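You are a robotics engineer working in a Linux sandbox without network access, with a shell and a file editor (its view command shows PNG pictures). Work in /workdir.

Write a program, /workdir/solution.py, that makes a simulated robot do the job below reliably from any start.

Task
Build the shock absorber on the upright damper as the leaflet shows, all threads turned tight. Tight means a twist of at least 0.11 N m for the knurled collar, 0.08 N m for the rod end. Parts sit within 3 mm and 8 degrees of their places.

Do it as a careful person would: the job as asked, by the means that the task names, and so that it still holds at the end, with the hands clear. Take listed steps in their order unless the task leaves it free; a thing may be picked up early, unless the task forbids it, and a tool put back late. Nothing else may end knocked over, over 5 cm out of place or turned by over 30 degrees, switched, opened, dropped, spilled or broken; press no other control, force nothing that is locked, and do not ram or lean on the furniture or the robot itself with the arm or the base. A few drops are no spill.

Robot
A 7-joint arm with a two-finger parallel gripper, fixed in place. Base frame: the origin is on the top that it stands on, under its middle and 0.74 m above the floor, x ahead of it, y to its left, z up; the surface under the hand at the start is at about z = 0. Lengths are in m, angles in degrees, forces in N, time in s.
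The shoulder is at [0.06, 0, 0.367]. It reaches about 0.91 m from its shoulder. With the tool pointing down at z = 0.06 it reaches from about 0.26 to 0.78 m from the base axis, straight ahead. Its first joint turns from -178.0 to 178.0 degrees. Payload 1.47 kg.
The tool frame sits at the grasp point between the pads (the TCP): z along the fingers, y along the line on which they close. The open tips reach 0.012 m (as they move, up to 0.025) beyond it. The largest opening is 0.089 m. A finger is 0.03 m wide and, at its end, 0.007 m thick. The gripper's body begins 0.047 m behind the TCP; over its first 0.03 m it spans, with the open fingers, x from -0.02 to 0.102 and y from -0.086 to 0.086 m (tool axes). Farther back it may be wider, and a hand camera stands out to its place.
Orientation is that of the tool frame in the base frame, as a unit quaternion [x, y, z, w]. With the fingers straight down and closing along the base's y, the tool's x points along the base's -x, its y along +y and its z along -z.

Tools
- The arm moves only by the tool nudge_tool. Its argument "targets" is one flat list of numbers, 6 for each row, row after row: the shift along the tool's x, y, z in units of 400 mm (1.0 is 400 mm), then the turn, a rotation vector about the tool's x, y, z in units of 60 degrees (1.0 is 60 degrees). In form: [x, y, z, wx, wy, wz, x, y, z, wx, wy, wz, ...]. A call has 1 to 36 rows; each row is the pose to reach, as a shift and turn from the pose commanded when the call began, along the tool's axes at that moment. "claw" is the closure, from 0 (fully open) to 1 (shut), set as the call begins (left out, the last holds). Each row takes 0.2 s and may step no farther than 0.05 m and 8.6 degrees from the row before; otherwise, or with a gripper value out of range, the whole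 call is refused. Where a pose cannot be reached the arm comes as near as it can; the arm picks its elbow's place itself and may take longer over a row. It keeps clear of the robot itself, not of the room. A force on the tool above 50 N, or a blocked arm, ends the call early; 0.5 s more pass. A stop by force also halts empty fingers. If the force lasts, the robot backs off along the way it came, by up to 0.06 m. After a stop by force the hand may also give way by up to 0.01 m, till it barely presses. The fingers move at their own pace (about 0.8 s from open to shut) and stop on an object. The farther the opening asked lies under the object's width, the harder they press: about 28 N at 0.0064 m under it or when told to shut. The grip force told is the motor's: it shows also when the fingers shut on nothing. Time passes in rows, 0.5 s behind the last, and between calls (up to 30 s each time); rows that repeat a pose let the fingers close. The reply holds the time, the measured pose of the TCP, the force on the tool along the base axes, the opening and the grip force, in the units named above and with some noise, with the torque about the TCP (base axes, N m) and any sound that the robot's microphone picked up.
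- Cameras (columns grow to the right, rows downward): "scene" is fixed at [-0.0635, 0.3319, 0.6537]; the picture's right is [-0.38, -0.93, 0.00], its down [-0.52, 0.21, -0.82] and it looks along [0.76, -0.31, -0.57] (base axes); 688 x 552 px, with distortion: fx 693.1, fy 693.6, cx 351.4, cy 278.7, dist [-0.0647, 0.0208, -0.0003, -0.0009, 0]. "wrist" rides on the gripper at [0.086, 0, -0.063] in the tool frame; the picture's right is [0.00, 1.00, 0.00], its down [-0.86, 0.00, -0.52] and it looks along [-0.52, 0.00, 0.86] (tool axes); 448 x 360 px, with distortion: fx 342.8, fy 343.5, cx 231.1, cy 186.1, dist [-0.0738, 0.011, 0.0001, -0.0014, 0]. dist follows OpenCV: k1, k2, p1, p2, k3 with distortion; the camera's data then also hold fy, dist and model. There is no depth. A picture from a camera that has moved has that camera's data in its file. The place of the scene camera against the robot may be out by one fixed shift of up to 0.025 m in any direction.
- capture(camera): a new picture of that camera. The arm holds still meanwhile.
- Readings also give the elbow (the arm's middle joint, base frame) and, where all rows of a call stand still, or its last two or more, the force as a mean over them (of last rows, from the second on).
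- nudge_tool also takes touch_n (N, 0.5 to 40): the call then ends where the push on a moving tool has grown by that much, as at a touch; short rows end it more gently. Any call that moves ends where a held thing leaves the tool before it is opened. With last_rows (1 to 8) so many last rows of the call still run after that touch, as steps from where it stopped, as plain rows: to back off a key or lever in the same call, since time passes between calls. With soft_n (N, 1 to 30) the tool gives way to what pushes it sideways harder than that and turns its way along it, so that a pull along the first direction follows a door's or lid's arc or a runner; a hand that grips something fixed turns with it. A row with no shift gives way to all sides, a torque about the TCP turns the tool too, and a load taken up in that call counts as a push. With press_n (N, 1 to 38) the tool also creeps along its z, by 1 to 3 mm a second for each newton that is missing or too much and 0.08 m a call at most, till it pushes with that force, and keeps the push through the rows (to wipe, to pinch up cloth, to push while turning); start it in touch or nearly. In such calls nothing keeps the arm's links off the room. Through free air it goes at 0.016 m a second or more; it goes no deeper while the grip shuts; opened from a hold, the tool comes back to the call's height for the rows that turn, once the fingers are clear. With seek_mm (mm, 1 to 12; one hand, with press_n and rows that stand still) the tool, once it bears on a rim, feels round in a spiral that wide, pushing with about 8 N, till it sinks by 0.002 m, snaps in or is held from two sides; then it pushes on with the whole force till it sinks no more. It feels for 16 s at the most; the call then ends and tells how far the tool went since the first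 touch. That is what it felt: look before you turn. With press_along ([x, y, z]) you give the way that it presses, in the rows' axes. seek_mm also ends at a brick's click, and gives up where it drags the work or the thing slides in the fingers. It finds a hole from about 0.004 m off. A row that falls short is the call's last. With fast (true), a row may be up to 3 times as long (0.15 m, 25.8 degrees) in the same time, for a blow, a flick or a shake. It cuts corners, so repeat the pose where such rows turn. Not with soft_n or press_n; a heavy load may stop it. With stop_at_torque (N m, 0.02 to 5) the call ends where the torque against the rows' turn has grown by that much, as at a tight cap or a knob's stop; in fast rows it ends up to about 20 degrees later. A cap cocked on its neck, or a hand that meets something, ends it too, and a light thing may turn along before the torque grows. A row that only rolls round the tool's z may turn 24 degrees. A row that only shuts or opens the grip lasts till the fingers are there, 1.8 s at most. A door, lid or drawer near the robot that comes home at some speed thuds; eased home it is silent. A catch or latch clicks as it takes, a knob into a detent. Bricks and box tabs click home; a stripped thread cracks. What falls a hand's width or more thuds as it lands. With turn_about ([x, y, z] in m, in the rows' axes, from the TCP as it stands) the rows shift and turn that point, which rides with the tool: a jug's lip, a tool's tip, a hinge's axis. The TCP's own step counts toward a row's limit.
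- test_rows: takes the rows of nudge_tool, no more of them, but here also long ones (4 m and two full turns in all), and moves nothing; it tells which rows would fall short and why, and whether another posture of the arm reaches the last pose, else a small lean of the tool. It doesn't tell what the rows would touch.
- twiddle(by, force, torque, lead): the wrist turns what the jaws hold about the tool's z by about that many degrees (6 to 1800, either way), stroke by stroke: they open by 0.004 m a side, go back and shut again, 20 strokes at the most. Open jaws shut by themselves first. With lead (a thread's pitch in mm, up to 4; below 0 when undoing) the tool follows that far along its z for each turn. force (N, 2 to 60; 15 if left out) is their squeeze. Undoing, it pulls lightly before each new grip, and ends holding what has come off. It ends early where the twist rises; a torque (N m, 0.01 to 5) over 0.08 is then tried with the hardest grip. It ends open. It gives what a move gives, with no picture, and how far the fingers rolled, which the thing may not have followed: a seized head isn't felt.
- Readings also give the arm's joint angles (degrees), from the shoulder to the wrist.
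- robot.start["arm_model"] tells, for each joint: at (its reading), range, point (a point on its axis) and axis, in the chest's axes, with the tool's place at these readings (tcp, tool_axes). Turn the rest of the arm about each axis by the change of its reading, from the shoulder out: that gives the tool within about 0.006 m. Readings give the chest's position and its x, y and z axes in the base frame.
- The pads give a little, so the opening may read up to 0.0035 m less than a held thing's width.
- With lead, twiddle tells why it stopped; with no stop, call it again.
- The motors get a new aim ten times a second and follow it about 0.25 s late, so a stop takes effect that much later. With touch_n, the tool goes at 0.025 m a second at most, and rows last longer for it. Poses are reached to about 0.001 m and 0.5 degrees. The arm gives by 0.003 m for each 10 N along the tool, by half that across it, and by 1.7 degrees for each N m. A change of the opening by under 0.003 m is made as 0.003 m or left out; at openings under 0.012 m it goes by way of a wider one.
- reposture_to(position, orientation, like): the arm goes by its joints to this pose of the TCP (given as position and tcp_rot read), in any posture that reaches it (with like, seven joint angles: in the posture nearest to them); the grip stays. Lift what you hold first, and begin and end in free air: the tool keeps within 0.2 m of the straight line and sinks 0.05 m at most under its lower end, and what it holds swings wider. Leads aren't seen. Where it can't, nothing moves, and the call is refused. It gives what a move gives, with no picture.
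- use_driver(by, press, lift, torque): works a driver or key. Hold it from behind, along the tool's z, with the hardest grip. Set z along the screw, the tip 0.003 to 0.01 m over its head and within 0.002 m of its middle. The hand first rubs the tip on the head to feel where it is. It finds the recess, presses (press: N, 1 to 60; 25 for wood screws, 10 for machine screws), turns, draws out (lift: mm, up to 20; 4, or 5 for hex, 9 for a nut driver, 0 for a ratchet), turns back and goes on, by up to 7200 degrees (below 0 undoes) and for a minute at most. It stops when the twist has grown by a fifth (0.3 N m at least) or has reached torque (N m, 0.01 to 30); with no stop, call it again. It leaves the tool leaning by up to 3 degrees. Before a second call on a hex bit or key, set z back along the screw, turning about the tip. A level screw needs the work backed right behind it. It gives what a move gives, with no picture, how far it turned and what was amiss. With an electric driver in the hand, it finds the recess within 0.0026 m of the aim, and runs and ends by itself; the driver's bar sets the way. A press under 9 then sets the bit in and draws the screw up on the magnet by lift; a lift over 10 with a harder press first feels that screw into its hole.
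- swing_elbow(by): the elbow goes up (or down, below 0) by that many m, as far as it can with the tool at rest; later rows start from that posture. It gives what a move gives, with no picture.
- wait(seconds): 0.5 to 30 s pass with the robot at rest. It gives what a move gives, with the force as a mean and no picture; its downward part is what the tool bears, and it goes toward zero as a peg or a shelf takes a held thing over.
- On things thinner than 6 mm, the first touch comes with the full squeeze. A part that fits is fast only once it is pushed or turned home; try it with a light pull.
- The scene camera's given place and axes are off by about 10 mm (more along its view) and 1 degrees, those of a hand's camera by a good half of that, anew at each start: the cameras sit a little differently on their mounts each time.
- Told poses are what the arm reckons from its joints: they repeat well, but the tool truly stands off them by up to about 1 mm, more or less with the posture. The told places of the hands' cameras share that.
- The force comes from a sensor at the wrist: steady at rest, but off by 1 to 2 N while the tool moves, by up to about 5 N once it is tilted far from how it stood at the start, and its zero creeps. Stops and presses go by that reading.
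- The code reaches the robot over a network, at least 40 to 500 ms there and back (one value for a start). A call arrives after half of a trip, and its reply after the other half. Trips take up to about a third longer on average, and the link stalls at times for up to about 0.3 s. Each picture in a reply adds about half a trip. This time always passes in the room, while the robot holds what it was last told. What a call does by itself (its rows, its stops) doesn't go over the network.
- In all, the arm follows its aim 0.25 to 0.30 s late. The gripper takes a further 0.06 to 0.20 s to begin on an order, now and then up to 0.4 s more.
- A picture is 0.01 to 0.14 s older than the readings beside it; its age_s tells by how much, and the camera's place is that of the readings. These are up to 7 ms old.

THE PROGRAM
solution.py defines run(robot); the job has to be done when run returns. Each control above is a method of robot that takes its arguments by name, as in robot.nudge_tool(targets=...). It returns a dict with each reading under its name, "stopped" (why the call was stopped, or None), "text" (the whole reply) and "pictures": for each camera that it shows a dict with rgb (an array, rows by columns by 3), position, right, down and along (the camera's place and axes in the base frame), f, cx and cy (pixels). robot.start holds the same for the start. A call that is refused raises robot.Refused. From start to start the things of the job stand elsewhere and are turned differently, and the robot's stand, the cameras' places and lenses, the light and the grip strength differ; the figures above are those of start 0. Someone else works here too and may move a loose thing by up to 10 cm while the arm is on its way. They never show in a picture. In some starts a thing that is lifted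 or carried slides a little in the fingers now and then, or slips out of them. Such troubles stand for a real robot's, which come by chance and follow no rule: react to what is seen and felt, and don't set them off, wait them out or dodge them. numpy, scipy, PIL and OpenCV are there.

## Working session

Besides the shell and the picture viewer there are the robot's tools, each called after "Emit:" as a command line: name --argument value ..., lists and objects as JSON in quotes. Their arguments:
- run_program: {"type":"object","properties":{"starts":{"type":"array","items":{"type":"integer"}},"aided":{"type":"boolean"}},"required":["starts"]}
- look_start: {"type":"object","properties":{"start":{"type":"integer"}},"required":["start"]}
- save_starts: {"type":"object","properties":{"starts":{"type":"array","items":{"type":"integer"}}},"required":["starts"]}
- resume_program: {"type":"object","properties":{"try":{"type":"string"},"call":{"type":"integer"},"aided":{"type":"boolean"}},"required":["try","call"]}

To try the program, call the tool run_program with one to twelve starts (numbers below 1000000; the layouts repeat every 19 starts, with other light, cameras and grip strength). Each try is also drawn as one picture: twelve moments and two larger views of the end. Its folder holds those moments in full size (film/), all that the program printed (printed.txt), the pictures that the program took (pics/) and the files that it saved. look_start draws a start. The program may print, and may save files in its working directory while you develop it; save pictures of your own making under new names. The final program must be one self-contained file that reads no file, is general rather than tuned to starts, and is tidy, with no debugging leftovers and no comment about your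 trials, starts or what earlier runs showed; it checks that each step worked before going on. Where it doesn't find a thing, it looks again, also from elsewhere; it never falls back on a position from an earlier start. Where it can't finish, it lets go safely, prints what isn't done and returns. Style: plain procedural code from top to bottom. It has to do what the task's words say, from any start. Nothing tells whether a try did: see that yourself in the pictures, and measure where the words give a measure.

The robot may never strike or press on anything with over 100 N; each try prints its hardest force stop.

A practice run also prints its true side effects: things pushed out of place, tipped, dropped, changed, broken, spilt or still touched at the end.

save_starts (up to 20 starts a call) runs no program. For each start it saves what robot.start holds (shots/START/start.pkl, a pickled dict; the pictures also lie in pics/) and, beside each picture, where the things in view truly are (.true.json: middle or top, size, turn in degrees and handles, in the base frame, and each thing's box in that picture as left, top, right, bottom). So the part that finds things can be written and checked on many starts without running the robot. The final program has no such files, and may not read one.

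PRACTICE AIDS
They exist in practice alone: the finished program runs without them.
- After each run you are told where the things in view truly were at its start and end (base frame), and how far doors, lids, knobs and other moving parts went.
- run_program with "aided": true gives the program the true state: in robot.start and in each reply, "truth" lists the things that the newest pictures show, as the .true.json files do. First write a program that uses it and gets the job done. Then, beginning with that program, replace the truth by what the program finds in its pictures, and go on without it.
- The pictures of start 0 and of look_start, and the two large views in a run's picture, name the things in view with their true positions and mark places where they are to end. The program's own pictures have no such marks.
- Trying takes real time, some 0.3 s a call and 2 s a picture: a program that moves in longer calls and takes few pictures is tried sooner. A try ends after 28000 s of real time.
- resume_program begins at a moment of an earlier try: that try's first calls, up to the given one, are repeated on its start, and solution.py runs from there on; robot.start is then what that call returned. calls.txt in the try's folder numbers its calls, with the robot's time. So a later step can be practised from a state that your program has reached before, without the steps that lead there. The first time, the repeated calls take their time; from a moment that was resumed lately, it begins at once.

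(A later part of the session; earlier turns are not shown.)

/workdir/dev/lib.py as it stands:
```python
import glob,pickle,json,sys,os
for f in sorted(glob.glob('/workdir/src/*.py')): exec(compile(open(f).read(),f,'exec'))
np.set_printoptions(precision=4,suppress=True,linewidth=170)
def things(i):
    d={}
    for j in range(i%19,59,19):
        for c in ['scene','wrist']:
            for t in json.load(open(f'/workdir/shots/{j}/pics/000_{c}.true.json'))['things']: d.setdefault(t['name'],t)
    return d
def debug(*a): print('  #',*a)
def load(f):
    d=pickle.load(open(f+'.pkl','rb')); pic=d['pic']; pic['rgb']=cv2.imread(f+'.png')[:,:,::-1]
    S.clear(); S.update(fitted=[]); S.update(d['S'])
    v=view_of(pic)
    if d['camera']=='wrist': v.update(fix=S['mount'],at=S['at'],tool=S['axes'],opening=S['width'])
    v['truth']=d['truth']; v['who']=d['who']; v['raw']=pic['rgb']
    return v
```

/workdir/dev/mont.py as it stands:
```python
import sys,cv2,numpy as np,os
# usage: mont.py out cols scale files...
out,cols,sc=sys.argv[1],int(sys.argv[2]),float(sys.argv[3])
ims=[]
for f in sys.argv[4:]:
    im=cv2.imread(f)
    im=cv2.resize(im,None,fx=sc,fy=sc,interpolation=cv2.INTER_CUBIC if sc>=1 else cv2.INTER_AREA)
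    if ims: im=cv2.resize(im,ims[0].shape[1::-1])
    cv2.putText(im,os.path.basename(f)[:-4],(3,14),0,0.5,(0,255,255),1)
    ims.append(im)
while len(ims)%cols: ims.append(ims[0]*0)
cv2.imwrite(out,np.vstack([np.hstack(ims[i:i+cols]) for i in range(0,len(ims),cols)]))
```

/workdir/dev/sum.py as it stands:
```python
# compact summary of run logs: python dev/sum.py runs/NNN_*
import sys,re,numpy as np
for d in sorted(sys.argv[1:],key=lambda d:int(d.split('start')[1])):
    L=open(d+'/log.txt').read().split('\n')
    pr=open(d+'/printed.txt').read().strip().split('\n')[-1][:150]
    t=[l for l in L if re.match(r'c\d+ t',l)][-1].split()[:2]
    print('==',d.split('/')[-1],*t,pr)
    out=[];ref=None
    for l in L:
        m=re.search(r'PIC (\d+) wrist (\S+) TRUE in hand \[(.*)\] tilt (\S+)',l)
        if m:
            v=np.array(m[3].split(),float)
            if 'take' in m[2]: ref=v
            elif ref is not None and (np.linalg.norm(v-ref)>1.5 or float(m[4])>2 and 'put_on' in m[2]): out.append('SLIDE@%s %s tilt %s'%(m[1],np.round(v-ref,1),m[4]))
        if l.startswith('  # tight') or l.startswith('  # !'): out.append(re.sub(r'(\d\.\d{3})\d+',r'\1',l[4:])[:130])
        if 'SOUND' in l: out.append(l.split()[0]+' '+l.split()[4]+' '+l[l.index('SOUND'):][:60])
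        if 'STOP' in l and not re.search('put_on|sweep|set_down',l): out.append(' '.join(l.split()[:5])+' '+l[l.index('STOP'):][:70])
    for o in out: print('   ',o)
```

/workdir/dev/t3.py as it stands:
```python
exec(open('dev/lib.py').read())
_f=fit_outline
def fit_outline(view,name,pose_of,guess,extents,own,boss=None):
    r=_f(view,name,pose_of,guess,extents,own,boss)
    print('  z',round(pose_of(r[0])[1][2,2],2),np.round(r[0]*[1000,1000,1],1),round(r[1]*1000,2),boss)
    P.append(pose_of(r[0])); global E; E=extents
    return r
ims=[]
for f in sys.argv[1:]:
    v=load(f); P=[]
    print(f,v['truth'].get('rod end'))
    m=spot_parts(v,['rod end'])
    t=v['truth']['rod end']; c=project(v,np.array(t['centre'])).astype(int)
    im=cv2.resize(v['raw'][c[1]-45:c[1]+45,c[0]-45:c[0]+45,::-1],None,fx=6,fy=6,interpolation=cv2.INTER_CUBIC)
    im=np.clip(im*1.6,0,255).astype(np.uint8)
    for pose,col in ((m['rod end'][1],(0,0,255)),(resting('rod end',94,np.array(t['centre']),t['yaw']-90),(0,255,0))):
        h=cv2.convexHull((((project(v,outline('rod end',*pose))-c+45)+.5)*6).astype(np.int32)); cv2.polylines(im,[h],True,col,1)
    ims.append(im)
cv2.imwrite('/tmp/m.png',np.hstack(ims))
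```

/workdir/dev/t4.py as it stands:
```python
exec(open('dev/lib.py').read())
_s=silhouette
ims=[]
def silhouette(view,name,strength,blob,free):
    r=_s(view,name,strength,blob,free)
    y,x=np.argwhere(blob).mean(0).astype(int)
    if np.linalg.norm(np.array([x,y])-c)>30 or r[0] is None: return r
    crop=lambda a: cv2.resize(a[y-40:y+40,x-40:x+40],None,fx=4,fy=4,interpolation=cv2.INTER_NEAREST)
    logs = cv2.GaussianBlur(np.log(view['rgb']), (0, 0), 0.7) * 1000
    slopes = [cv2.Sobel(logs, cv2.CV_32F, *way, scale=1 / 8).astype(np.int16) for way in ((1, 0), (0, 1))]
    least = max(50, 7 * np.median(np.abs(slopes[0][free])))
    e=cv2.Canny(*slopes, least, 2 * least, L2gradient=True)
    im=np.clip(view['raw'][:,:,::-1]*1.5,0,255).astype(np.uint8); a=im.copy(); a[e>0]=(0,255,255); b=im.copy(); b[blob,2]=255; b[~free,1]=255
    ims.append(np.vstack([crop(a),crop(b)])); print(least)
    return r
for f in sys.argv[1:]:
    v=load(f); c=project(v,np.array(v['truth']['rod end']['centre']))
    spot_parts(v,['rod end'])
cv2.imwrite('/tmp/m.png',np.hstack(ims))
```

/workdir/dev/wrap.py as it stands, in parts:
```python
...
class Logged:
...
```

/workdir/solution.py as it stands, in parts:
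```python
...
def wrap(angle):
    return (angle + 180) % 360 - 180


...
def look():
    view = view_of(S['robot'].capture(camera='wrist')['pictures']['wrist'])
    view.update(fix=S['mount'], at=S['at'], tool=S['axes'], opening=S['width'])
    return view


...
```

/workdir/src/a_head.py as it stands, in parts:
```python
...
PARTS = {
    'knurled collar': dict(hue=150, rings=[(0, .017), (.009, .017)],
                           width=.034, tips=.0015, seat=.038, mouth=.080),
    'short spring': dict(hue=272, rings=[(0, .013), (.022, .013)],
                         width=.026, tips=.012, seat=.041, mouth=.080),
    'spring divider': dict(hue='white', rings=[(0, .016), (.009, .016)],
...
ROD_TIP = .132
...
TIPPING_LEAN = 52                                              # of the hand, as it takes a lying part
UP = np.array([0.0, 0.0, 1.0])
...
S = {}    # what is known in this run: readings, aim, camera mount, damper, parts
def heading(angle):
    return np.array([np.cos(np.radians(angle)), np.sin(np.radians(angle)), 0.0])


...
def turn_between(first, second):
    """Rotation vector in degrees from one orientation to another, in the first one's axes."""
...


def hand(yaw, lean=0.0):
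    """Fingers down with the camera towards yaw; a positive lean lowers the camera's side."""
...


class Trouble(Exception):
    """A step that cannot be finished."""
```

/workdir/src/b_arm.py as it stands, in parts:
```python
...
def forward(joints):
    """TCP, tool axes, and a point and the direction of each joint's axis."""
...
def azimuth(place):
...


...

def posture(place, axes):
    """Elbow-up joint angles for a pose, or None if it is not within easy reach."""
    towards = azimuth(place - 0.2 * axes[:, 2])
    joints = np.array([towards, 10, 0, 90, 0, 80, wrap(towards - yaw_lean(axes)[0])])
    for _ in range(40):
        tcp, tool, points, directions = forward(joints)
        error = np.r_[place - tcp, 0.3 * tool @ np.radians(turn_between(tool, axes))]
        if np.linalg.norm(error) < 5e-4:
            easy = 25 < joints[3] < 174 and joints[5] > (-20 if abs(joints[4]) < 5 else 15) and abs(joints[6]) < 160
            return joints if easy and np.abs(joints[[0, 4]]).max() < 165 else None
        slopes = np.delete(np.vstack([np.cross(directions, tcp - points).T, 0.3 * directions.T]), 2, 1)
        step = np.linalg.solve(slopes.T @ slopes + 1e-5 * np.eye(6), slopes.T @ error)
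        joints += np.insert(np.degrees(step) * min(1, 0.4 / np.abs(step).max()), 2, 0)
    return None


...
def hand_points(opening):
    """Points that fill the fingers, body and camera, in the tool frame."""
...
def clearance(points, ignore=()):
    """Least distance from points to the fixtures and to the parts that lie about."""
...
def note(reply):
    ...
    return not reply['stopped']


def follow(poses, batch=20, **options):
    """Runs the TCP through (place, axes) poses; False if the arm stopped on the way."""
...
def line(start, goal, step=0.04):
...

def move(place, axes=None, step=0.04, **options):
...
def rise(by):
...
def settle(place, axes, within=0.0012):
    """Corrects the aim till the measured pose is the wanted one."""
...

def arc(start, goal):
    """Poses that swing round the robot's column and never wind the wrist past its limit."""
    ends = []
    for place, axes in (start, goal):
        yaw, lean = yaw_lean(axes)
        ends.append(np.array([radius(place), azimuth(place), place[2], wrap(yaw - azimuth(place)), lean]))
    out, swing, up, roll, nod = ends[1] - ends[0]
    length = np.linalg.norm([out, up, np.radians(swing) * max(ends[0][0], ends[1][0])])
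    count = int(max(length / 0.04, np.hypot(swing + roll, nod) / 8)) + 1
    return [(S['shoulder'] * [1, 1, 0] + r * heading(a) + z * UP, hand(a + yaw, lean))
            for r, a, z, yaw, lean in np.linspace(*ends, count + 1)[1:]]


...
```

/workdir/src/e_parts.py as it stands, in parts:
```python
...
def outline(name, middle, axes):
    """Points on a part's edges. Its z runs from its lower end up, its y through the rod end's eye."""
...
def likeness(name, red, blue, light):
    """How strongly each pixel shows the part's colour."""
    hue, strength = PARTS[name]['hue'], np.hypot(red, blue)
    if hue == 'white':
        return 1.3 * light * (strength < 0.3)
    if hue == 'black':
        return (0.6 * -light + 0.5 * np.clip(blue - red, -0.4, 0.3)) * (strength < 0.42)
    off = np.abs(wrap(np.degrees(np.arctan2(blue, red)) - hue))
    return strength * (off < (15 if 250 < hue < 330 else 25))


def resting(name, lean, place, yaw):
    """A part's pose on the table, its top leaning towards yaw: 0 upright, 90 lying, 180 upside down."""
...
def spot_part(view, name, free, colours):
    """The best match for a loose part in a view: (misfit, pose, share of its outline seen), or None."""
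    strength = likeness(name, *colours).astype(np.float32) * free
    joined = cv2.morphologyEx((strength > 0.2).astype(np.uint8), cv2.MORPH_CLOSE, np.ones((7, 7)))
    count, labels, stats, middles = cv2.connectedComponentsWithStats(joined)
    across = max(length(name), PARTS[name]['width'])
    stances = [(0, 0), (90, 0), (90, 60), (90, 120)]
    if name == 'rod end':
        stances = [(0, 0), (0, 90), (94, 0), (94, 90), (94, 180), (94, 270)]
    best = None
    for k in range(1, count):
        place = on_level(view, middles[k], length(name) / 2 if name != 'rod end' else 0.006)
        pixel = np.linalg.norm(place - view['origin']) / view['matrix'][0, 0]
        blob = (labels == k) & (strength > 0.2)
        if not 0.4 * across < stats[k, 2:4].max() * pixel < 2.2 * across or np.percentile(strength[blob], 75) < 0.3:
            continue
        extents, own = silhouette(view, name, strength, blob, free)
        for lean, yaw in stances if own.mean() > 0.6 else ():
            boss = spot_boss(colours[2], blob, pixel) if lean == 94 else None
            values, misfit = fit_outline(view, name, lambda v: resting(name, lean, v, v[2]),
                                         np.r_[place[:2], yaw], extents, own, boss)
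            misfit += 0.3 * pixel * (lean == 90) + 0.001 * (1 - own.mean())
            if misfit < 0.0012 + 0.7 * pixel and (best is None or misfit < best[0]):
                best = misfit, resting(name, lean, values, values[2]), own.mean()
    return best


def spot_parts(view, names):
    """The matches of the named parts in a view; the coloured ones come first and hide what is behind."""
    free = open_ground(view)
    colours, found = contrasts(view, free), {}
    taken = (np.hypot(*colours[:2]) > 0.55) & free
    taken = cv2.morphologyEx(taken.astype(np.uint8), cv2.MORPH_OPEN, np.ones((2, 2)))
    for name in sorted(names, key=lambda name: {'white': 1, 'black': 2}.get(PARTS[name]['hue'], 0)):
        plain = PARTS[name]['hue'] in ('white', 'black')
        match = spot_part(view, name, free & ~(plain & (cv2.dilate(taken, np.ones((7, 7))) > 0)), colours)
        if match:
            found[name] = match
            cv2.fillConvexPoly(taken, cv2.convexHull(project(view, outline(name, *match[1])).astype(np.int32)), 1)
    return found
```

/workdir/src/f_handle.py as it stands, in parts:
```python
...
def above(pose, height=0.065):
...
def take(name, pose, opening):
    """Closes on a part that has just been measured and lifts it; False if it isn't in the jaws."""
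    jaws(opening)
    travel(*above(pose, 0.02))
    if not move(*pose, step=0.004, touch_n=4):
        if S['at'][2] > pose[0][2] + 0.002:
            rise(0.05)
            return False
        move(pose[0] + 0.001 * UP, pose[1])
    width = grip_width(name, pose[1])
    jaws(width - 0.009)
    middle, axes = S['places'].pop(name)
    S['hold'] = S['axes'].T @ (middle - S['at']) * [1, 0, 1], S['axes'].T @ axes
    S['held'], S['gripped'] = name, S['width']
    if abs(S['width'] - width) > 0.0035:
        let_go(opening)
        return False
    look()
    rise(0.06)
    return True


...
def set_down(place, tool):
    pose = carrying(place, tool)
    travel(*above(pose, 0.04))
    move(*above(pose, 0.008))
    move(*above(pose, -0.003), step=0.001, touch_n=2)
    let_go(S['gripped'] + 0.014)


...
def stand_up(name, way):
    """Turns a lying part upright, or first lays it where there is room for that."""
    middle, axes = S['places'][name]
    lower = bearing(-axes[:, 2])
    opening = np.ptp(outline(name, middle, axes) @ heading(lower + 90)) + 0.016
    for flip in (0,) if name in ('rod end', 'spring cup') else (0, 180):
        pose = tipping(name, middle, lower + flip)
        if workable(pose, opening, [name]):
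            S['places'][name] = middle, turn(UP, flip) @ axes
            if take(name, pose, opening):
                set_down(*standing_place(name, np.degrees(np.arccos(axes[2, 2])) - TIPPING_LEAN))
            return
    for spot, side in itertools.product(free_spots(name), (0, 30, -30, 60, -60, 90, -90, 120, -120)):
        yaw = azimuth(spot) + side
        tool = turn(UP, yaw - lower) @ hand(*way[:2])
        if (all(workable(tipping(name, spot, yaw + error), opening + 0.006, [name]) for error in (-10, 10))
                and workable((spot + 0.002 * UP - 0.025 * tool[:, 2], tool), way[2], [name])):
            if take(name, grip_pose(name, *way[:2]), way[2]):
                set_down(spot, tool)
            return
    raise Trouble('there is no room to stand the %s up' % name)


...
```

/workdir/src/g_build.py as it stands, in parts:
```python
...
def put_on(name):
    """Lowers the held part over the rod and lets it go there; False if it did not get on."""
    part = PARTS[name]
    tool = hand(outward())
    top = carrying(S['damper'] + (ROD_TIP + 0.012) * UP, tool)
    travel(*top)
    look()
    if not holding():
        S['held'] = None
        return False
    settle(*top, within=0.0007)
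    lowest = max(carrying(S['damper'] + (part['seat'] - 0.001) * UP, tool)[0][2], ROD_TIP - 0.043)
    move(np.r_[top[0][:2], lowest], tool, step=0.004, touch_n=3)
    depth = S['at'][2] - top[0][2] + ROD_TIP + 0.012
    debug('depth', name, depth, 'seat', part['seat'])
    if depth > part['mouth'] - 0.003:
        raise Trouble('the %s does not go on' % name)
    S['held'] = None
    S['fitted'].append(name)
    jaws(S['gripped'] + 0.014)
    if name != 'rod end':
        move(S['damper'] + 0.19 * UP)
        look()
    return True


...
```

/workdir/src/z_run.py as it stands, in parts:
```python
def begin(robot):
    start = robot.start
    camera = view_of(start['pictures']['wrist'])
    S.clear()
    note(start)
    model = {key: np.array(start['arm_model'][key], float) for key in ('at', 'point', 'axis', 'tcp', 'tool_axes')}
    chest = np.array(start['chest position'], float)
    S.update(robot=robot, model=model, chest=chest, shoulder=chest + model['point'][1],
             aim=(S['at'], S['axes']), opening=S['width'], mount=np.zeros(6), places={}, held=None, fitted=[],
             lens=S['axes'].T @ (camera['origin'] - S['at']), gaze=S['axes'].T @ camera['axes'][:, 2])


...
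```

View /tmp/m.png

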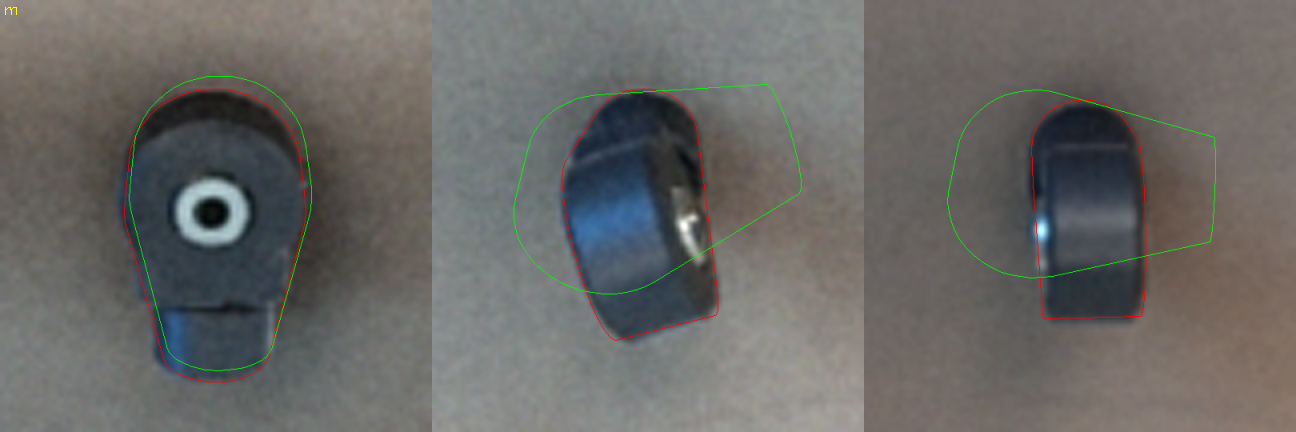

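```bash
cd /workdir && python - <<'E'
p='src/b_arm.py'
s=open(p).read()
a=s.index('def arc('); 
s=s[:a]+'''def arc(start, goal, joints):
    """Poses along an even turn of all joints, which keeps the wrist off its limits and its dead point."""
    ends = [posture(*pose, easy=False) for pose in (start, goal)]
    if any(end is None for end in ends):
        return line(start, goal)
    poses = [start]
    fine = [forward(joints)[:2] for joints in np.linspace(*ends, int(np.abs(ends[1] - ends[0]).max()) + 2)]
    for pose, after in zip(fine[:-1], fine[1:]):
        if np.linalg.norm(after[0] - poses[-1][0]) > 0.042 or np.linalg.norm(turn_between(poses[-1][1], after[1])) > 8:
            poses.append(pose)
    return poses[1:] + line(poses[-1], goal)


def route(place, axes):
    """The lowest way to a pose that keeps the hand, and what it holds, clear of everything."""
    start, points = S['aim'], hand_points(S['opening'])
    if S['held']:
        points = np.vstack([points, outline(S['held'], *S['hold'])])
    ends = [p + points @ a.T for p, a in (start, (place, axes))]
    margin = min(0.012, *(clearance(end) - 0.001 for end in ends))
    floor = min(0.06, *(end[:, 2].min() - 0.004 for end in ends))
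    poses = arc(start, (place, axes))
    for height in np.arange(max(start[0][2], place[2]), 0.40, 0.03):
        if all(clearance(p + points @ a.T) > margin and (p + points @ a.T)[:, 2].min() > floor for p, a in poses):
            break
        high = [(np.r_[p[:2], height], a) for p, a in (start, (place, axes))]
        poses = line(start, high[0]) + arc(*high) + line(high[1], (place, axes))
    return poses


def mend_posture():
    """If the elbow or the wrist has wandered off, brings it back high above the table."""
    joints = posture(*S['aim'], easy=False)
    if joints is None or np.abs(joints - S['joints']).max() < 50:
        return
    debug('! posture', np.round(S['joints']), np.round(joints))
    S['aim'] = S['at'], S['axes']
    rise(max(0.3 - S['at'][2], 0))
    place = S['shoulder'] * [1, 1, 0] + 0.4 * heading(azimuth(S['at'])) + 0.42 * UP
    axes = hand(azimuth(place))
    try:
        note(S['robot'].reposture_to(position=place.tolist(), like=posture(place, axes).tolist(),
                                     orientation=Rotation.from_matrix(axes).as_quat().tolist()))
        S['aim'] = place, axes
    except S['robot'].Refused:
        S['aim'] = S['at'], S['axes']


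def travel(place, axes):
    for _ in range(3):
        mend_posture()
        follow(route(place, axes), 36)
        if np.linalg.norm(S['at'] - place) < 0.004 and np.linalg.norm(turn_between(S['axes'], axes)) < 2:
            return settle(place, axes)
        debug('! travel off', np.round((S['at'] - place) * 1000, 1))
        S['aim'] = S['at'], S['axes']
    raise Trouble('the arm does not get to where it is needed')
'''
s=s.replace('def arc(start, goal, joints):','def arc(start, goal):')
s=s.replace('''def posture(place, axes):
    """Elbow-up joint angles for a pose, or None if it is not within easy reach."""''','''def posture(place, axes, easy=True):
    """Elbow-up joint angles for a pose, or None if it is not within (easy) reach."""''')
s=s.replace('''            easy = 25 < joints[3] < 174 and joints[5] > (-20 if abs(joints[4]) < 5 else 15) and abs(joints[6]) < 160
            return joints if easy and np.abs(joints[[0, 4]]).max() < 165 else None
''','''            free = 25 < joints[3] < 174 and (-20 if abs(joints[4]) < 5 else 15) < joints[5] < 160
            return joints if not easy or free and np.abs(joints[[0, 4, 6]]).max() < 160 else None
''')
open(p,'w').write(s)

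p='src/f_handle.py'
s=open(p).read()
s=s.replace('''    travel(*above(pose, 0.02))
    if not move(*pose''','''    travel(*above(pose, 0.05))
    move(*above(pose, 0.02))
    if not move(*pose''')
s=s.replace("    travel(*above(pose, 0.04))\n    move(*above(pose, 0.008))","    travel(*above(pose, 0.055))\n    move(*above(pose, 0.008))")
open(p,'w').write(s)

p='src/e_parts.py'
s=open(p).read()
s=s.replace('''            misfit += 0.3 * pixel * (lean == 90) + 0.001 * (1 - own.mean())
            if misfit < 0.0012 + 0.7 * pixel and (best is None or misfit < best[0]):
                best = misfit, resting(name, lean, values, values[2]), own.mean()
''','''            misfit += 0.001 * (1 - own.mean())
            unlikely = 0.3 * pixel * (lean == 90) + 0.001 * (lean == 0 and name not in S['standing'])
            if misfit < 0.0012 + 0.7 * pixel and (best is None or misfit + unlikely < best[0]):
                best = misfit + unlikely, resting(name, lean, values, values[2]), own.mean()
''')
s=s.replace("0.001 * (lean == 0 and name not in S['standing'])","0.001 * (lean == 0 and name == 'rod end' and not S['stood'])")
open(p,'w').write(s)

p='src/f_handle.py'
s=open(p).read()
s=s.replace('''- TIPPING_LEAN))
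''','''- TIPPING_LEAN))
                S['stood'] = name == 'rod end'
''')
open(p,'w').write(s)
p='src/z_run.py'
s=open(p).read()
s=s.replace("held=None, fitted=[],","held=None, fitted=[], stood=False,")
open(p,'w').write(s)

p='src/g_build.py'
s=open(p).read()
a=s.index("    lowest = max(carrying"); b=s.index("    S['held'] = None\n    S['fitted'].append")
s=s[:a]+'''    drop = top[0][2] - ROD_TIP - 0.012    # from the part's lower end up to the TCP
    lowest = max(part['seat'] - 0.001 + drop, ROD_TIP - 0.043)
    for push in (4, 8, 8, 8):
        through = move(np.r_[S['aim'][0][:2], lowest], tool, step=0.004, touch_n=push)
        depth = S['at'][2] - drop
        debug('depth', name, round(depth, 4), 'seat', part['seat'], 'F', S['force'], 'moved', np.round((S['at'] - top[0])[:2] * 1000, 1))
        if through or S['at'][2] < lowest + 0.002:
            break
    if depth > part['mouth'] - 0.003:
        raise Trouble('the %s does not go on' % name)
'''+s[b:]
open(p,'w').write(s)
E
sed -i "s/S.update(fitted=\[\]);/S.update(fitted=[],stood=True);/" dev/lib.py
sh dev/build.sh
```

```text
(no output)
```

Emit:
run_program --starts '[0,1,2,3,4,5]' --aided true

```text
start 0: the program ran to its end; ended at 659 s after 360 calls; force stops 0; side effects: none; picture: runs/022_start0/film.png
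truly, at the start (base frame, m): short spring middle [0.599, -0.086, 0.011], turned 87.0 degrees; spring divider middle [0.512, 0.079, 0.005], turned -142.0 degrees; bump stop middle [0.387, 0.057, 0.007], turned 68.0 degrees; long spring middle [0.672, 0.147, 0.024], turned 160.0 degrees; spring cup middle [0.676, 0.072, 0.006], turned 105.0 degrees; knurled collar middle [0.582, 0.12, 0.005], turned -11.0 degrees; rod end middle [0.456, 0.036, 0.006], turned -103.0 degrees; leaflet middle [0.531, -0.219, 0.133], turned -180.0 degrees
truly, at the end (base frame, m): short spring middle [0.565, -0.02, 0.052], turned 10.0 degrees; spring divider middle [0.565, -0.02, 0.065], turned -154.0 degrees; bump stop middle [0.565, -0.02, 0.088], turned 68.0 degrees; long spring middle [0.566, -0.02, 0.09], turned 146.0 degrees; spring cup middle [0.565, -0.02, 0.116], turned 98.0 degrees; knurled collar middle [0.565, -0.02, 0.037], turned -22.0 degrees; rod end middle [0.565, -0.02, 0.138], turned 0.0 degrees; leaflet middle [0.531, -0.219, 0.133], turned -180.0 degrees
The shock absorber is built.

start 1: the program ran to its end; ended at 555 s after 326 calls; force stops 0; side effects: none; picture: runs/022_start1/film.png
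truly, at the start (base frame, m): short spring middle [0.351, 0.485, 0.011], turned 167.0 degrees; spring divider middle [0.335, 0.292, 0.005], turned -108.0 degrees; bump stop middle [0.418, 0.459, 0.007], turned -56.0 degrees; long spring middle [0.323, 0.416, 0.024], turned 158.0 degrees; spring cup middle [0.289, 0.508, 0.006], turned -48.0 degrees; knurled collar middle [0.528, 0.557, 0.005], turned -14.0 degrees; rod end middle [0.475, 0.483, 0.006], turned 24.0 degrees; leaflet middle [0.542, 0.232, 0.133], turned -135.0 degrees
truly, at the end (base frame, m): short spring middle [0.414, 0.385, 0.052], turned 147.0 degrees; spring divider middle [0.414, 0.385, 0.065], turned -80.0 degrees; bump stop middle [0.413, 0.385, 0.088], turned -112.0 degrees; long spring middle [0.413, 0.386, 0.09], turned 153.0 degrees; spring cup middle [0.413, 0.386, 0.116], turned -71.0 degrees; knurled collar middle [0.414, 0.385, 0.037], turned -16.0 degrees; rod end middle [0.308, 0.493, 0.015], turned 34.0 degrees; leaflet middle [0.542, 0.232, 0.133], turned -135.0 degrees
Not finished: the rod end was not found within reach

start 2: the program ran to its end; ended at 707 s after 368 calls; force stops 0; side effects: none; picture: runs/022_start2/film.png
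truly, at the start (base frame, m): short spring middle [0.571, 0.017, 0.011], turned 80.0 degrees; spring divider middle [0.493, 0.07, 0.005], turned 119.0 degrees; bump stop middle [0.232, 0.126, 0.007], turned -116.0 degrees; long spring middle [0.309, 0.094, 0.024], turned -126.0 degrees; spring cup middle [0.736, 0.02, 0.006], turned -125.0 degrees; knurled collar middle [0.297, -0.068, 0.005], turned 161.0 degrees; rod end middle [0.468, -0.083, 0.006], turned 129.0 degrees; leaflet middle [0.395, -0.224, 0.133], turned -180.0 degrees
truly, at the end (base frame, m): short spring middle [0.415, -0.019, 0.052], turned 74.0 degrees; spring divider middle [0.415, -0.02, 0.065], turned 109.0 degrees; bump stop middle [0.415, -0.02, 0.088], turned -158.0 degrees; long spring middle [0.415, -0.02, 0.09], turned -138.0 degrees; spring cup middle [0.415, -0.02, 0.116], turned -121.0 degrees; knurled collar middle [0.415, -0.02, 0.037], turned 166.0 degrees; rod end middle [0.415, -0.02, 0.138], turned -179.0 degrees; leaflet middle [0.395, -0.224, 0.133], turned -180.0 degrees
The shock absorber is built.

start 3: the program ran to its end; ended at 480 s after 263 calls; force stops 0; side effects: shock end is still touched; picture: runs/022_start3/film.png
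truly, at the start (base frame, m): short spring middle [0.413, 0.375, 0.011], turned 116.0 degrees; spring divider middle [0.302, 0.055, 0.005], turned -100.0 degrees; bump stop middle [0.571, 0.379, 0.007], turned -56.0 degrees; long spring middle [0.481, 0.306, 0.024], turned 85.0 degrees; spring cup middle [0.326, 0.265, 0.006], turned 80.0 degrees; knurled collar middle [0.384, 0.162, 0.005], turned -24.0 degrees; rod end middle [0.296, 0.196, 0.006], turned -121.0 degrees
truly, at the end (base frame, m): short spring middle [0.413, 0.243, 0.052], turned 119.0 degrees; spring divider middle [0.413, 0.244, 0.065], turned -65.0 degrees; bump stop middle [0.414, 0.244, 0.088], turned -56.0 degrees; long spring middle [0.413, 0.244, 0.09], turned 93.0 degrees; spring cup middle [0.413, 0.244, 0.116], turned 81.0 degrees; knurled collar middle [0.414, 0.244, 0.037], turned -15.0 degrees; rod end middle [0.415, 0.247, 0.144], turned 45.0 degrees; leaflet middle [0.544, 0.086, 0.133], turned -135.0 degrees
Not finished: the rod end does not go on

start 4: the program ran to its end; ended at 786 s after 393 calls; force stops 0; side effects: none; picture: runs/022_start4/film.png
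truly, at the start (base frame, m): short spring middle [0.293, -0.343, 0.011], turned -76.0 degrees; spring divider middle [0.137, -0.196, 0.005], turned 22.0 degrees; bump stop middle [0.3, -0.219, 0.007], turned 43.0 degrees; long spring middle [0.35, -0.197, 0.024], turned 136.0 degrees; spring cup middle [0.202, -0.159, 0.006], turned 147.0 degrees; knurled collar middle [0.227, -0.078, 0.005], turned 98.0 degrees; rod end middle [0.432, -0.199, 0.006], turned -32.0 degrees; leaflet middle [0.159, -0.445, 0.133], turned 138.0 degrees
truly, at the end (base frame, m): short spring middle [0.244, -0.272, 0.052], turned -59.0 degrees; spring divider middle [0.244, -0.272, 0.065], turned 44.0 degrees; bump stop middle [0.244, -0.272, 0.088], turned -13.0 degrees; long spring middle [0.244, -0.272, 0.09], turned 124.0 degrees; spring cup middle [0.244, -0.273, 0.116], turned 141.0 degrees; knurled collar middle [0.244, -0.272, 0.037], turned 81.0 degrees; rod end middle [0.244, -0.272, 0.138], turned -44.0 degrees; leaflet middle [0.159, -0.445, 0.133], turned 138.0 degrees
The shock absorber is built.

start 5: the program ran to its end; ended at 662 s after 345 calls; force stops 0; side effects: none; picture: runs/022_start5/film.png
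truly, at the start (base frame, m): short spring middle [0.514, -0.245, 0.011], turned 143.0 degrees; spring divider middle [0.279, -0.193, 0.005], turned -124.0 degrees; bump stop middle [0.458, -0.415, 0.007], turned -55.0 degrees; long spring middle [0.451, -0.347, 0.024], turned -39.0 degrees; spring cup middle [0.497, -0.522, 0.006], turned 110.0 degrees; knurled collar middle [0.589, -0.356, 0.005], turned -142.0 degrees; rod end middle [0.464, -0.09, 0.006], turned 122.0 degrees; leaflet middle [0.227, -0.402, 0.133], turned 135.0 degrees
truly, at the end (base frame, m): short spring middle [0.385, -0.272, 0.052], turned 119.0 degrees; spring divider middle [0.386, -0.272, 0.065], turned -124.0 degrees; bump stop middle [0.385, -0.272, 0.088], turned -55.0 degrees; long spring middle [0.386, -0.272, 0.09], turned -42.0 degrees; spring cup middle [0.386, -0.272, 0.116], turned 117.0 degrees; knurled collar middle [0.385, -0.272, 0.037], turned -144.0 degrees; rod end middle [0.385, -0.272, 0.138], turned 121.0 degrees; leaflet middle [0.227, -0.402, 0.133], turned 135.0 degrees
The shock absorber is built.
```

```bash
cd /workdir && python dev/sum.py runs/022_*; for s in 0 5; do grep -E '# twist' runs/022_start$s/log.txt | awk '{printf "%s@%s/%s ",$3,$5,$7}' | cut -c200-; echo; done
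```

```text
== 022_start0 c359 t659 The shock absorber is built.
    tight knurled collar 0.502 1435.292 -10.292
    SLIDE@021 [0.9 1.4 0. ] tilt 1
    tight rod end 0.477 2163.584 -3.584
== 022_start1 c325 t555 Not finished: the rod end was not found within reach
    tight knurled collar 0.380 1441.683 -17.183
== 022_start2 c367 t706 The shock absorber is built.
    tight knurled collar 0.352 1456.0 -30.999
    tight rod end 0.389 2162.879 -2.879
== 022_start3 c263 t480 Not finished: the rod end does not go on
    tight knurled collar 0.382 1443.154 -18.154
== 022_start4 c392 t786 The shock absorber is built.
    ! posture [  -6.  -13.  -52.  156.  -19.   34. -111.] [ -55.   -9.    0.  156.   -0.   32. -125.]
    ! posture [-79.  -3.  56. 168.   5.  34.  -3.] [-25.  -2.   0. 168.  -0.  34.   0.]
    tight knurled collar 0.267 1439.309 -11.809
    ! posture [ 11.  44. -54. 124.  56.  42.  52.] [-44.  26.   0. 128.  -0.  26.  91.]
    tight rod end 0.419 2162.573 -2.573
== 022_start5 c344 t662 The shock absorber is built.
    tight knurled collar 0.282 1450.0 -25.0
    ! posture [ 51.  60. -53. 116.  -2.  47. 118.] [  1.  40.   0. 112. -53.  66. 151.]
    tight rod end 0.281 2176.468 -16.468
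22@1431/-6 0.146@1433/-8 0.465@1435/-10 0.01@90/-90 -0.002@270/-90 0.01@450/-90 0.0@630/-90 -0.001@810/-90 0.01@990/-90 -0.01@1170/-90 0.019@1350/-90 0.02@1530/-90 0.009@1710/-90 0.01@1890/-90 0.01@2070/-90 -0.01@2144/16 0.108@2146/14 0.108@2148/12 0.108@2150/10 0.118@2152/8 0.128@2154/6 0.159@2156/4 0.148@2158/2 0.138@2160/0 0.149@2162/-2 0.479@2164/-4 

69@1444/-19 0.202@1446/-21 0.177@1448/-23 0.258@1450/-25 0.021@90/-90 0.012@270/-90 0.024@450/-90 -0.017@630/-90 0.014@810/-90 0.032@990/-90 0.01@1170/-90 0.002@1350/-90 0.0@1530/-90 0.011@1710/-90 0.01@1890/-90 0.021@2070/-90 -0.079@2158/2 0.052@2160/0 0.111@2162/-2 0.121@2164/-4 0.131@2166/-6 0.151@2168/-8 0.151@2170/-10 0.162@2172/-12 0.152@2174/-14 0.292@2176/-16 
```

```bash
cd /workdir && for s in 5 3 0; do awk '/PIC.*put_on/{n=NR} {L[NR]=$0} END{for(i=n;i<=n+9&&i<=NR;i++)print L[i]}' runs/022_start$s/log.txt | sed -E 's/<tighten_rod_end//; s/ j \[[^]]*\]//; s/stopped in row//' | cut -c1-175; done; awk '/# way rod end/{f=1} f' runs/022_start1/log.txt | grep -E '#' | cut -c1-110 | head -14
```

```text
c256 PIC 046 wrist look<put_on TRUE in hand [ 0.1  0.5 23.8] tilt 0 yaw 135.0
c257 t449 nud 1 move<settle<put_on  p [ 385.9 -271.2  182.6] yl -45.2 0.1 e [ 0.1 -0.   0.2] F [0.1, -0.1, 0.5] T [0.01, 0.0, 0.01] w 0.0101  
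c258 t450 nud 5 move<put_on {'touch_n': 4} p [ 385.2 -271.7  168.1] yl -45.0 0.1 e [-0.6 -0.5  3.2] F [-0.2, 0.0, 0.9] T [0.0, -0.03, 0.0] w 0.0101 STOP  5: the force on the t
  # depth rod end 0.1297 seat 0.1275 F [-0.2  0.   0.9] moved [-0.6 -0.5]
c259 t451 nud 1 move<put_on {'touch_n': 8} p [ 385.6 -271.4  166.5] yl -44.6 -0.4 e [0.4 0.3 1.6] F [-0.7, -0.8, 3.5] T [0.02, 0.02, 0.0] w 0.0101  
  # depth rod end 0.1281 seat 0.1275 F [-0.7 -0.8  3.5] moved [-0.2 -0.2]
c260 t453 nud 3 jaws<put_on {'claw': 0.729} p [ 385.7 -271.4  164.8] yl -44.6 -0.0 e [ 0.5  0.3 -0.1] F [0.0, 0.0, 0.7] T [0.0, -0.01, 0.0] w 0.0239  
c261 t454 nud 3 jaws<screw {'claw': 0.983} p [ 385.6 -271.5  164.9] yl -44.6 -0.0 e [ 0.4  0.2 -0. ] F [0.1, -0.3, 0.7] T [-0.04, 0.03, 0.01] w 0.0101  
c262 t459 nud 21 sweep<screw {'stop_at_torque': 0.077} p [ 385.8 -271.7  164.6] yl 225.2 -0.2 e [ 0.6  0.  -0.1] F [1.4, -2.7, 0.6] T [0.02, -0.01, 0.02] w 0.0101  
  # twist 0.021 turned 90 yaw -90
c261 PIC 045 wrist look<put_on TRUE in hand [ 2.   0.3 22.6] tilt 0 yaw 46.0
c262 t479 nud 5 move<put_on {'touch_n': 4} p [413.5 245.6 167.6] yl 45.5 -0.2 e [0.4 0.4 3.2] F [-0.2, 0.1, 0.5] T [-0.03, -0.03, -0.01] w 0.0101 STOP  5: the force on the too
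  # depth rod end 0.1297 seat 0.1275 F [-0.2  0.1  0.5] moved [0.4 0.4]
c263 t480 nud 1 move<put_on {'touch_n': 8} p [413.9 246.1 167.3] yl 45.0 0.2 e [0.4 0.5 2.9] F [-1.4, -0.9, 6.5] T [-0.06, 0.05, -0.01] w 0.0101  
  # depth rod end 0.1294 seat 0.1275 F [-1.4 -0.9  6.5] moved [0.8 0.9]
c272 PIC 050 wrist look<put_on TRUE in hand [-1.   0.9 23.4] tilt 1 yaw 0.0
c273 t451 nud 5 move<put_on {'touch_n': 4} p [566.1 -19.2 166.4] yl -0.3 0.2 e [ 0.4 -0.2  1.3] F [-0.2, 0.4, 0.2] T [-0.06, -0.1, -0.01] w 0.0101 STOP  5: the force on the to
  # depth rod end 0.1278 seat 0.1275 F [-0.2  0.4  0.2] moved [ 0.4 -0.2]
c274 t452 nud 3 jaws<put_on {'claw': 0.729} p [565.5 -18.7 166.4] yl -0.3 0.1 e [-0.6  0.5  0. ] F [-0.2, 0.8, -0.3] T [-0.11, -0.03, 0.0] w 0.0241  
c275 t454 nud 3 jaws<screw {'claw': 0.983} p [565.5 -19.  166.4] yl -0.3 0.1 e [-0.6  0.2  0. ] F [-0.2, -0.6, -0.3] T [-0.15, -0.05, -0.01] w 0.0101  
c276 t460 nud 21 sweep<screw {'stop_at_torque': 0.077} p [565.4 -19.  166.2] yl -89.7 0.2 e [-0.7  0.2  0. ] F [-0.1, 0.8, -0.3] T [-0.12, -0.04, 0.01] w 0.0101  
  # twist 0.01 turned 90 yaw -90
c277 t461 nud 3 jaws<screw {'claw': 0.607} p [565.4 -19.  166.2] yl -89.7 0.2 e [-0.7  0.2  0. ] F [-0.3, 0.7, -0.4] T [-0.1, -0.05, 0.01] w 0.0347  
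c278 t464 nud 8 sweep<screw  p [565.2 -18.3 166.3] yl 54.4 -0.0 e [-0.9  0.9  0.1] F [-0.5, 0.7, -0.2] T [-0.09, -0.07, 0.01] w 0.0347  
c279 t465 nud 2 sweep<screw  p [565.4 -18.6 166.5] yl 90.3 0.1 e [-0.7  0.6  0.3] F [-0.1, 0.7, -0.5] T [-0.11, -0.02, 0.01] w 0.0347  
  # way rod end (np.float64(111.57697652903231), 0, np.float64(0.03500000000000002))
  # scan {'rod end': ([474.9, 483.6, 6.3], np.float64(-0.1), np.float64(0.2), np.float64(1.0))}
  # way rod end (np.float64(3.1724703101346847), 0, np.float64(0.035017670781380836))
  # scan {'rod end': ([307.2, 492.9, 6.3], np.float64(-0.1), np.float64(0.2), np.float64(1.0))}
  # way rod end (np.float64(33.14236939490273), 0, 0.026500000000000003)
  # scan {}
  # scan {'rod end': ([307.4, 493.8, 15.0], np.float64(1.0), np.float64(0.6), np.float64(1.0))}
  # way rod end (np.float64(43.793579700400734), 0, 0.026500000000000003)
  # scan {}
  # scan {'rod end': ([307.5, 493.8, 15.0], np.float64(1.0), np.float64(0.6), np.float64(1.0))}
  # way rod end (np.float64(43.57646253657864), 0, 0.026500000000000003)
  # scan {}
  # scan {'rod end': ([307.9, 493.8, 15.0], np.float64(1.0), np.float64(0.6), np.float64(1.0))}
  # way rod end (np.float64(39.786384229795395), 0, 0.026500000000000003)
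```

```bash
cd /workdir && grep -B1 '# scan {}' runs/022_start1/log.txt | grep PIC | head -2; python dev/t4.py runs/022_start1/043 runs/022_start1/045; cp /tmp/m.png /tmp/a.png; python dev/mont.py /tmp/m.png 2 1 runs/022_start1/043.png /tmp/a.png; python dev/t3.py runs/022_start1/043 2>&1 | head -8 | cut -c1-120
```

```text
c223 PIC 038 wrist look<scan<inspect<fetch 
c280 PIC 048 wrist look<scan<inspect<fetch 
50
runs/022_start1/043 {'name': 'rod end', 'centre': [0.475, 0.483, 0.006], 'size': [0.019, 0.013, 0.03], 'yaw': 24.0, 'til
Traceback (most recent call last):
  File "/workdir/dev/t3.py", line 16, in <module>
    for pose,col in ((m['rod end'][1],(0,0,255)),(resting('rod end',94,np.array(t['centre']),t['yaw']-90),(0,255,0))):
                      ~^^^^^^^^^^^
KeyError: 'rod end'
```

View /tmp/m.png

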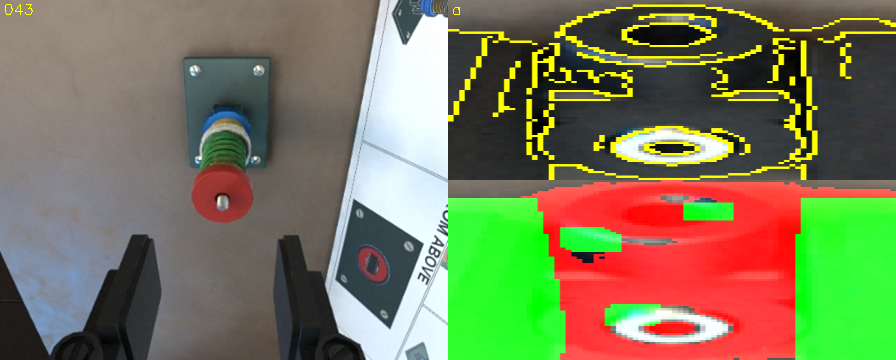

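```bash
cd /workdir && python dev/t4.py runs/022_start1/048; cp /tmp/m.png /tmp/a.png; python dev/t3.py runs/022_start1/048 2>&1 | head -8 | cut -c1-120;  python dev/mont.py /tmp/m.png 3 1 runs/022_start1/038.png runs/022_start1/048.png /tmp/a.png; grep -A3 -B3 'PIC 038' runs/022_start1/log.txt | grep -E '#|PIC' | cut -c1-120
```

```text
50
runs/022_start1/048 {'name': 'rod end', 'centre': [0.308, 0.493, 0.015], 'size': [0.019, 0.013, 0.03], 'yaw': 34.0, 'til
Traceback (most recent call last):
  File "/workdir/dev/t3.py", line 16, in <module>
    for pose,col in ((m['rod end'][1],(0,0,255)),(resting('rod end',94,np.array(t['centre']),t['yaw']-90),(0,255,0))):
                      ~^^^^^^^^^^^
KeyError: 'rod end'
  # way spring cup (np.float64(65.80996005148802), 0, 0.046)
c223 PIC 038 wrist look<scan<inspect<fetch 
  # scan {}
```

View /tmp/m.png

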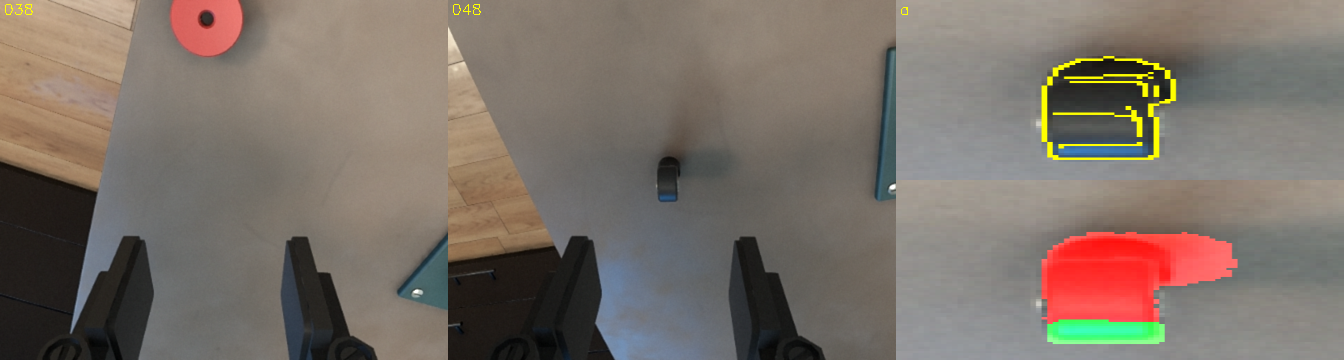

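```bash
cd /workdir && python - <<'E'
p='src/e_parts.py'
s=open(p).read()
s=s.replace('''    taken = (np.hypot(*colours[:2]) > 0.55) & free
    taken = cv2.morphologyEx(taken.astype(np.uint8), cv2.MORPH_OPEN, np.ones((2, 2)))
''','''    taken = np.zeros(free.shape, np.uint8)
    for name in names:
        if PARTS[name]['hue'] not in ('white', 'black'):
            taken[free & (likeness(name, *colours) > 0.55)] = 1
    taken = cv2.morphologyEx(taken, cv2.MORPH_OPEN, np.ones((2, 2)))
''')
s=s.replace('''        return (0.6 * -light + 0.5 * np.clip(blue - red, -0.4, 0.3)) * (strength < 0.42)''','''        return (0.6 * -light + 0.5 * np.clip(blue - red, -0.4, 0.3)) * ((strength < 0.42) | (blue > abs(red) / 2))''')
open(p,'w').write(s)
E
cat > dev/t6.py <<'E'
# hover errors in tool axes, by part
exec(open('dev/lib.py').read())
res={}
for d in sys.argv[1:]:
  for f in sorted(glob.glob(d+'/*.pkl')):
    p=pickle.load(open(f,'rb'))
    if 'scan<inspect' not in p['who']: continue
    v=load(f[:-4]); loose=[n for n in PARTS if n not in S['fitted']]; n=loose[0]
    if n not in p['truth']: continue
    t=p['truth'][n]
    if np.linalg.norm(np.array(t['centre'])[:2]-S['at'][:2])>0.03: continue
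    m=spot_parts(v,loose).get(n)
    if not m: print(f,'none'); continue
    if (m[1][1][2,2]>.9)!=(t['tilt']<20): print(f,'stance')
    res.setdefault(n+str(t['tilt']//45),[]).append((S['axes'].T@(m[1][0]-t['centre'])*1000).round(1)[:2].tolist()+[d.split('start')[1]])
for n,r in res.items(): print(n,np.mean([x[:2] for x in r],0).round(2),np.std([x[:2] for x in r],0).round(2),' '.join('%s:%.1f'%(x[2],x[0]) for x in r))
E
python dev/t6.py runs/022_*
```

```text
knurled collar0 [-0.15 -0.29] [1.29 0.34] 0:-0.7 1:-0.6 1:-0.1 2:-2.4 3:0.2 4:2.3 4:0.9 5:-0.8
short spring0 [ 0.38 -0.32] [0.79 0.58] 0:1.0 1:0.0 2:-1.0 3:0.6 4:1.5 5:0.2
spring divider0 [-0.23 -0.71] [0.99 0.46] 0:-0.6 1:-0.5 2:-1.8 3:-0.4 4:1.5 4:0.8 5:-0.6
bump stop0 [-0.14 -0.23] [0.57 0.78] 0:0.1 1:0.4 2:-0.3 2:-1.3 3:-0.2 4:0.6 5:-0.3
long spring0 [ 0.25 -0.57] [0.76 0.5 ] 0:0.2 1:0.7 2:-0.8 3:0.4 4:1.5 5:-0.5
spring cup0 [ 0.3 -0.4] [0.98 0.37] 0:0.0 1:0.7 1:0.0 2:-1.2 3:0.7 4:2.0 4:1.1 5:-0.9
rod end2 [-0.03 -0.43] [0.79 0.65] 0:0.5 0:-0.3 1:0.6 1:0.2 2:-1.3 2:-0.8 3:-0.7 3:-1.0 4:0.3 4:-0.2 5:0.9 5:1.4
rod end0 [ 0.88 -0.43] [0.71 0.37] 0:-0.4 0:0.1 1:1.1 1:1.3 1:1.4 1:1.4 1:1.3 1:1.4 1:1.2 1:1.3 2:0.7 3:1.8 4:0.2 5:-0.5
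```

```bash
cd /workdir && cat > dev/xbuild.sh <<'E'
# sh dev/xbuild.sh dev/x1.py : experiment build; the file defines PKL and experiment()
cd /workdir
cat src/*.py dev/wrap.py $1 > solution.py
cat >> solution.py <<'F'


def run(robot):
    S.clear(); S.update(pickle.load(open('/workdir/runs/' + PKL + '.pkl', 'rb'))['S']); S['robot'] = Logged(robot)
    experiment()
F
python -m py_compile solution.py
E
cat > dev/x1.py <<'E'
PKL='022_start3/045'
def experiment():
    top=S['aim']; drop=top[0][2]-ROD_TIP-0.012
    for dx,dy in ((0,0),(2,0),(-6,0),(-2,3),(-2,0)):
        p=top[0]+top[1]@[dx/1000,dy/1000,0]
        move(p,top[1]); settle(p,top[1],0.0007)
        move(p-0.016*UP,step=0.004,touch_n=3)
        print('off',dx,dy,'touch depth %.4f'%(S['at'][2]-drop))
        r=S['robot'].nudge_tool(targets=[0]*6*3,press_n=8,seek_mm=5); note(r); S['aim']=S['at'],S['axes']
        print('  t',r['time'],'depth %.4f'%(S['at'][2]-drop),np.round(top[1].T@(S['at']-top[0])*1000,1),S['force'],'|',r['stopped'],'|',r['text'][:260].replace('\n',' '))
        look()
        move(S['at']+0.016*UP); look()
E
sh dev/xbuild.sh dev/x1.py; grep -n -E '^ *26[01]' runs/022_start3/calls.txt | cut -c1-100
```

```text
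260:260 477.0 s nudge_tool
261:261 477.2 s capture
```

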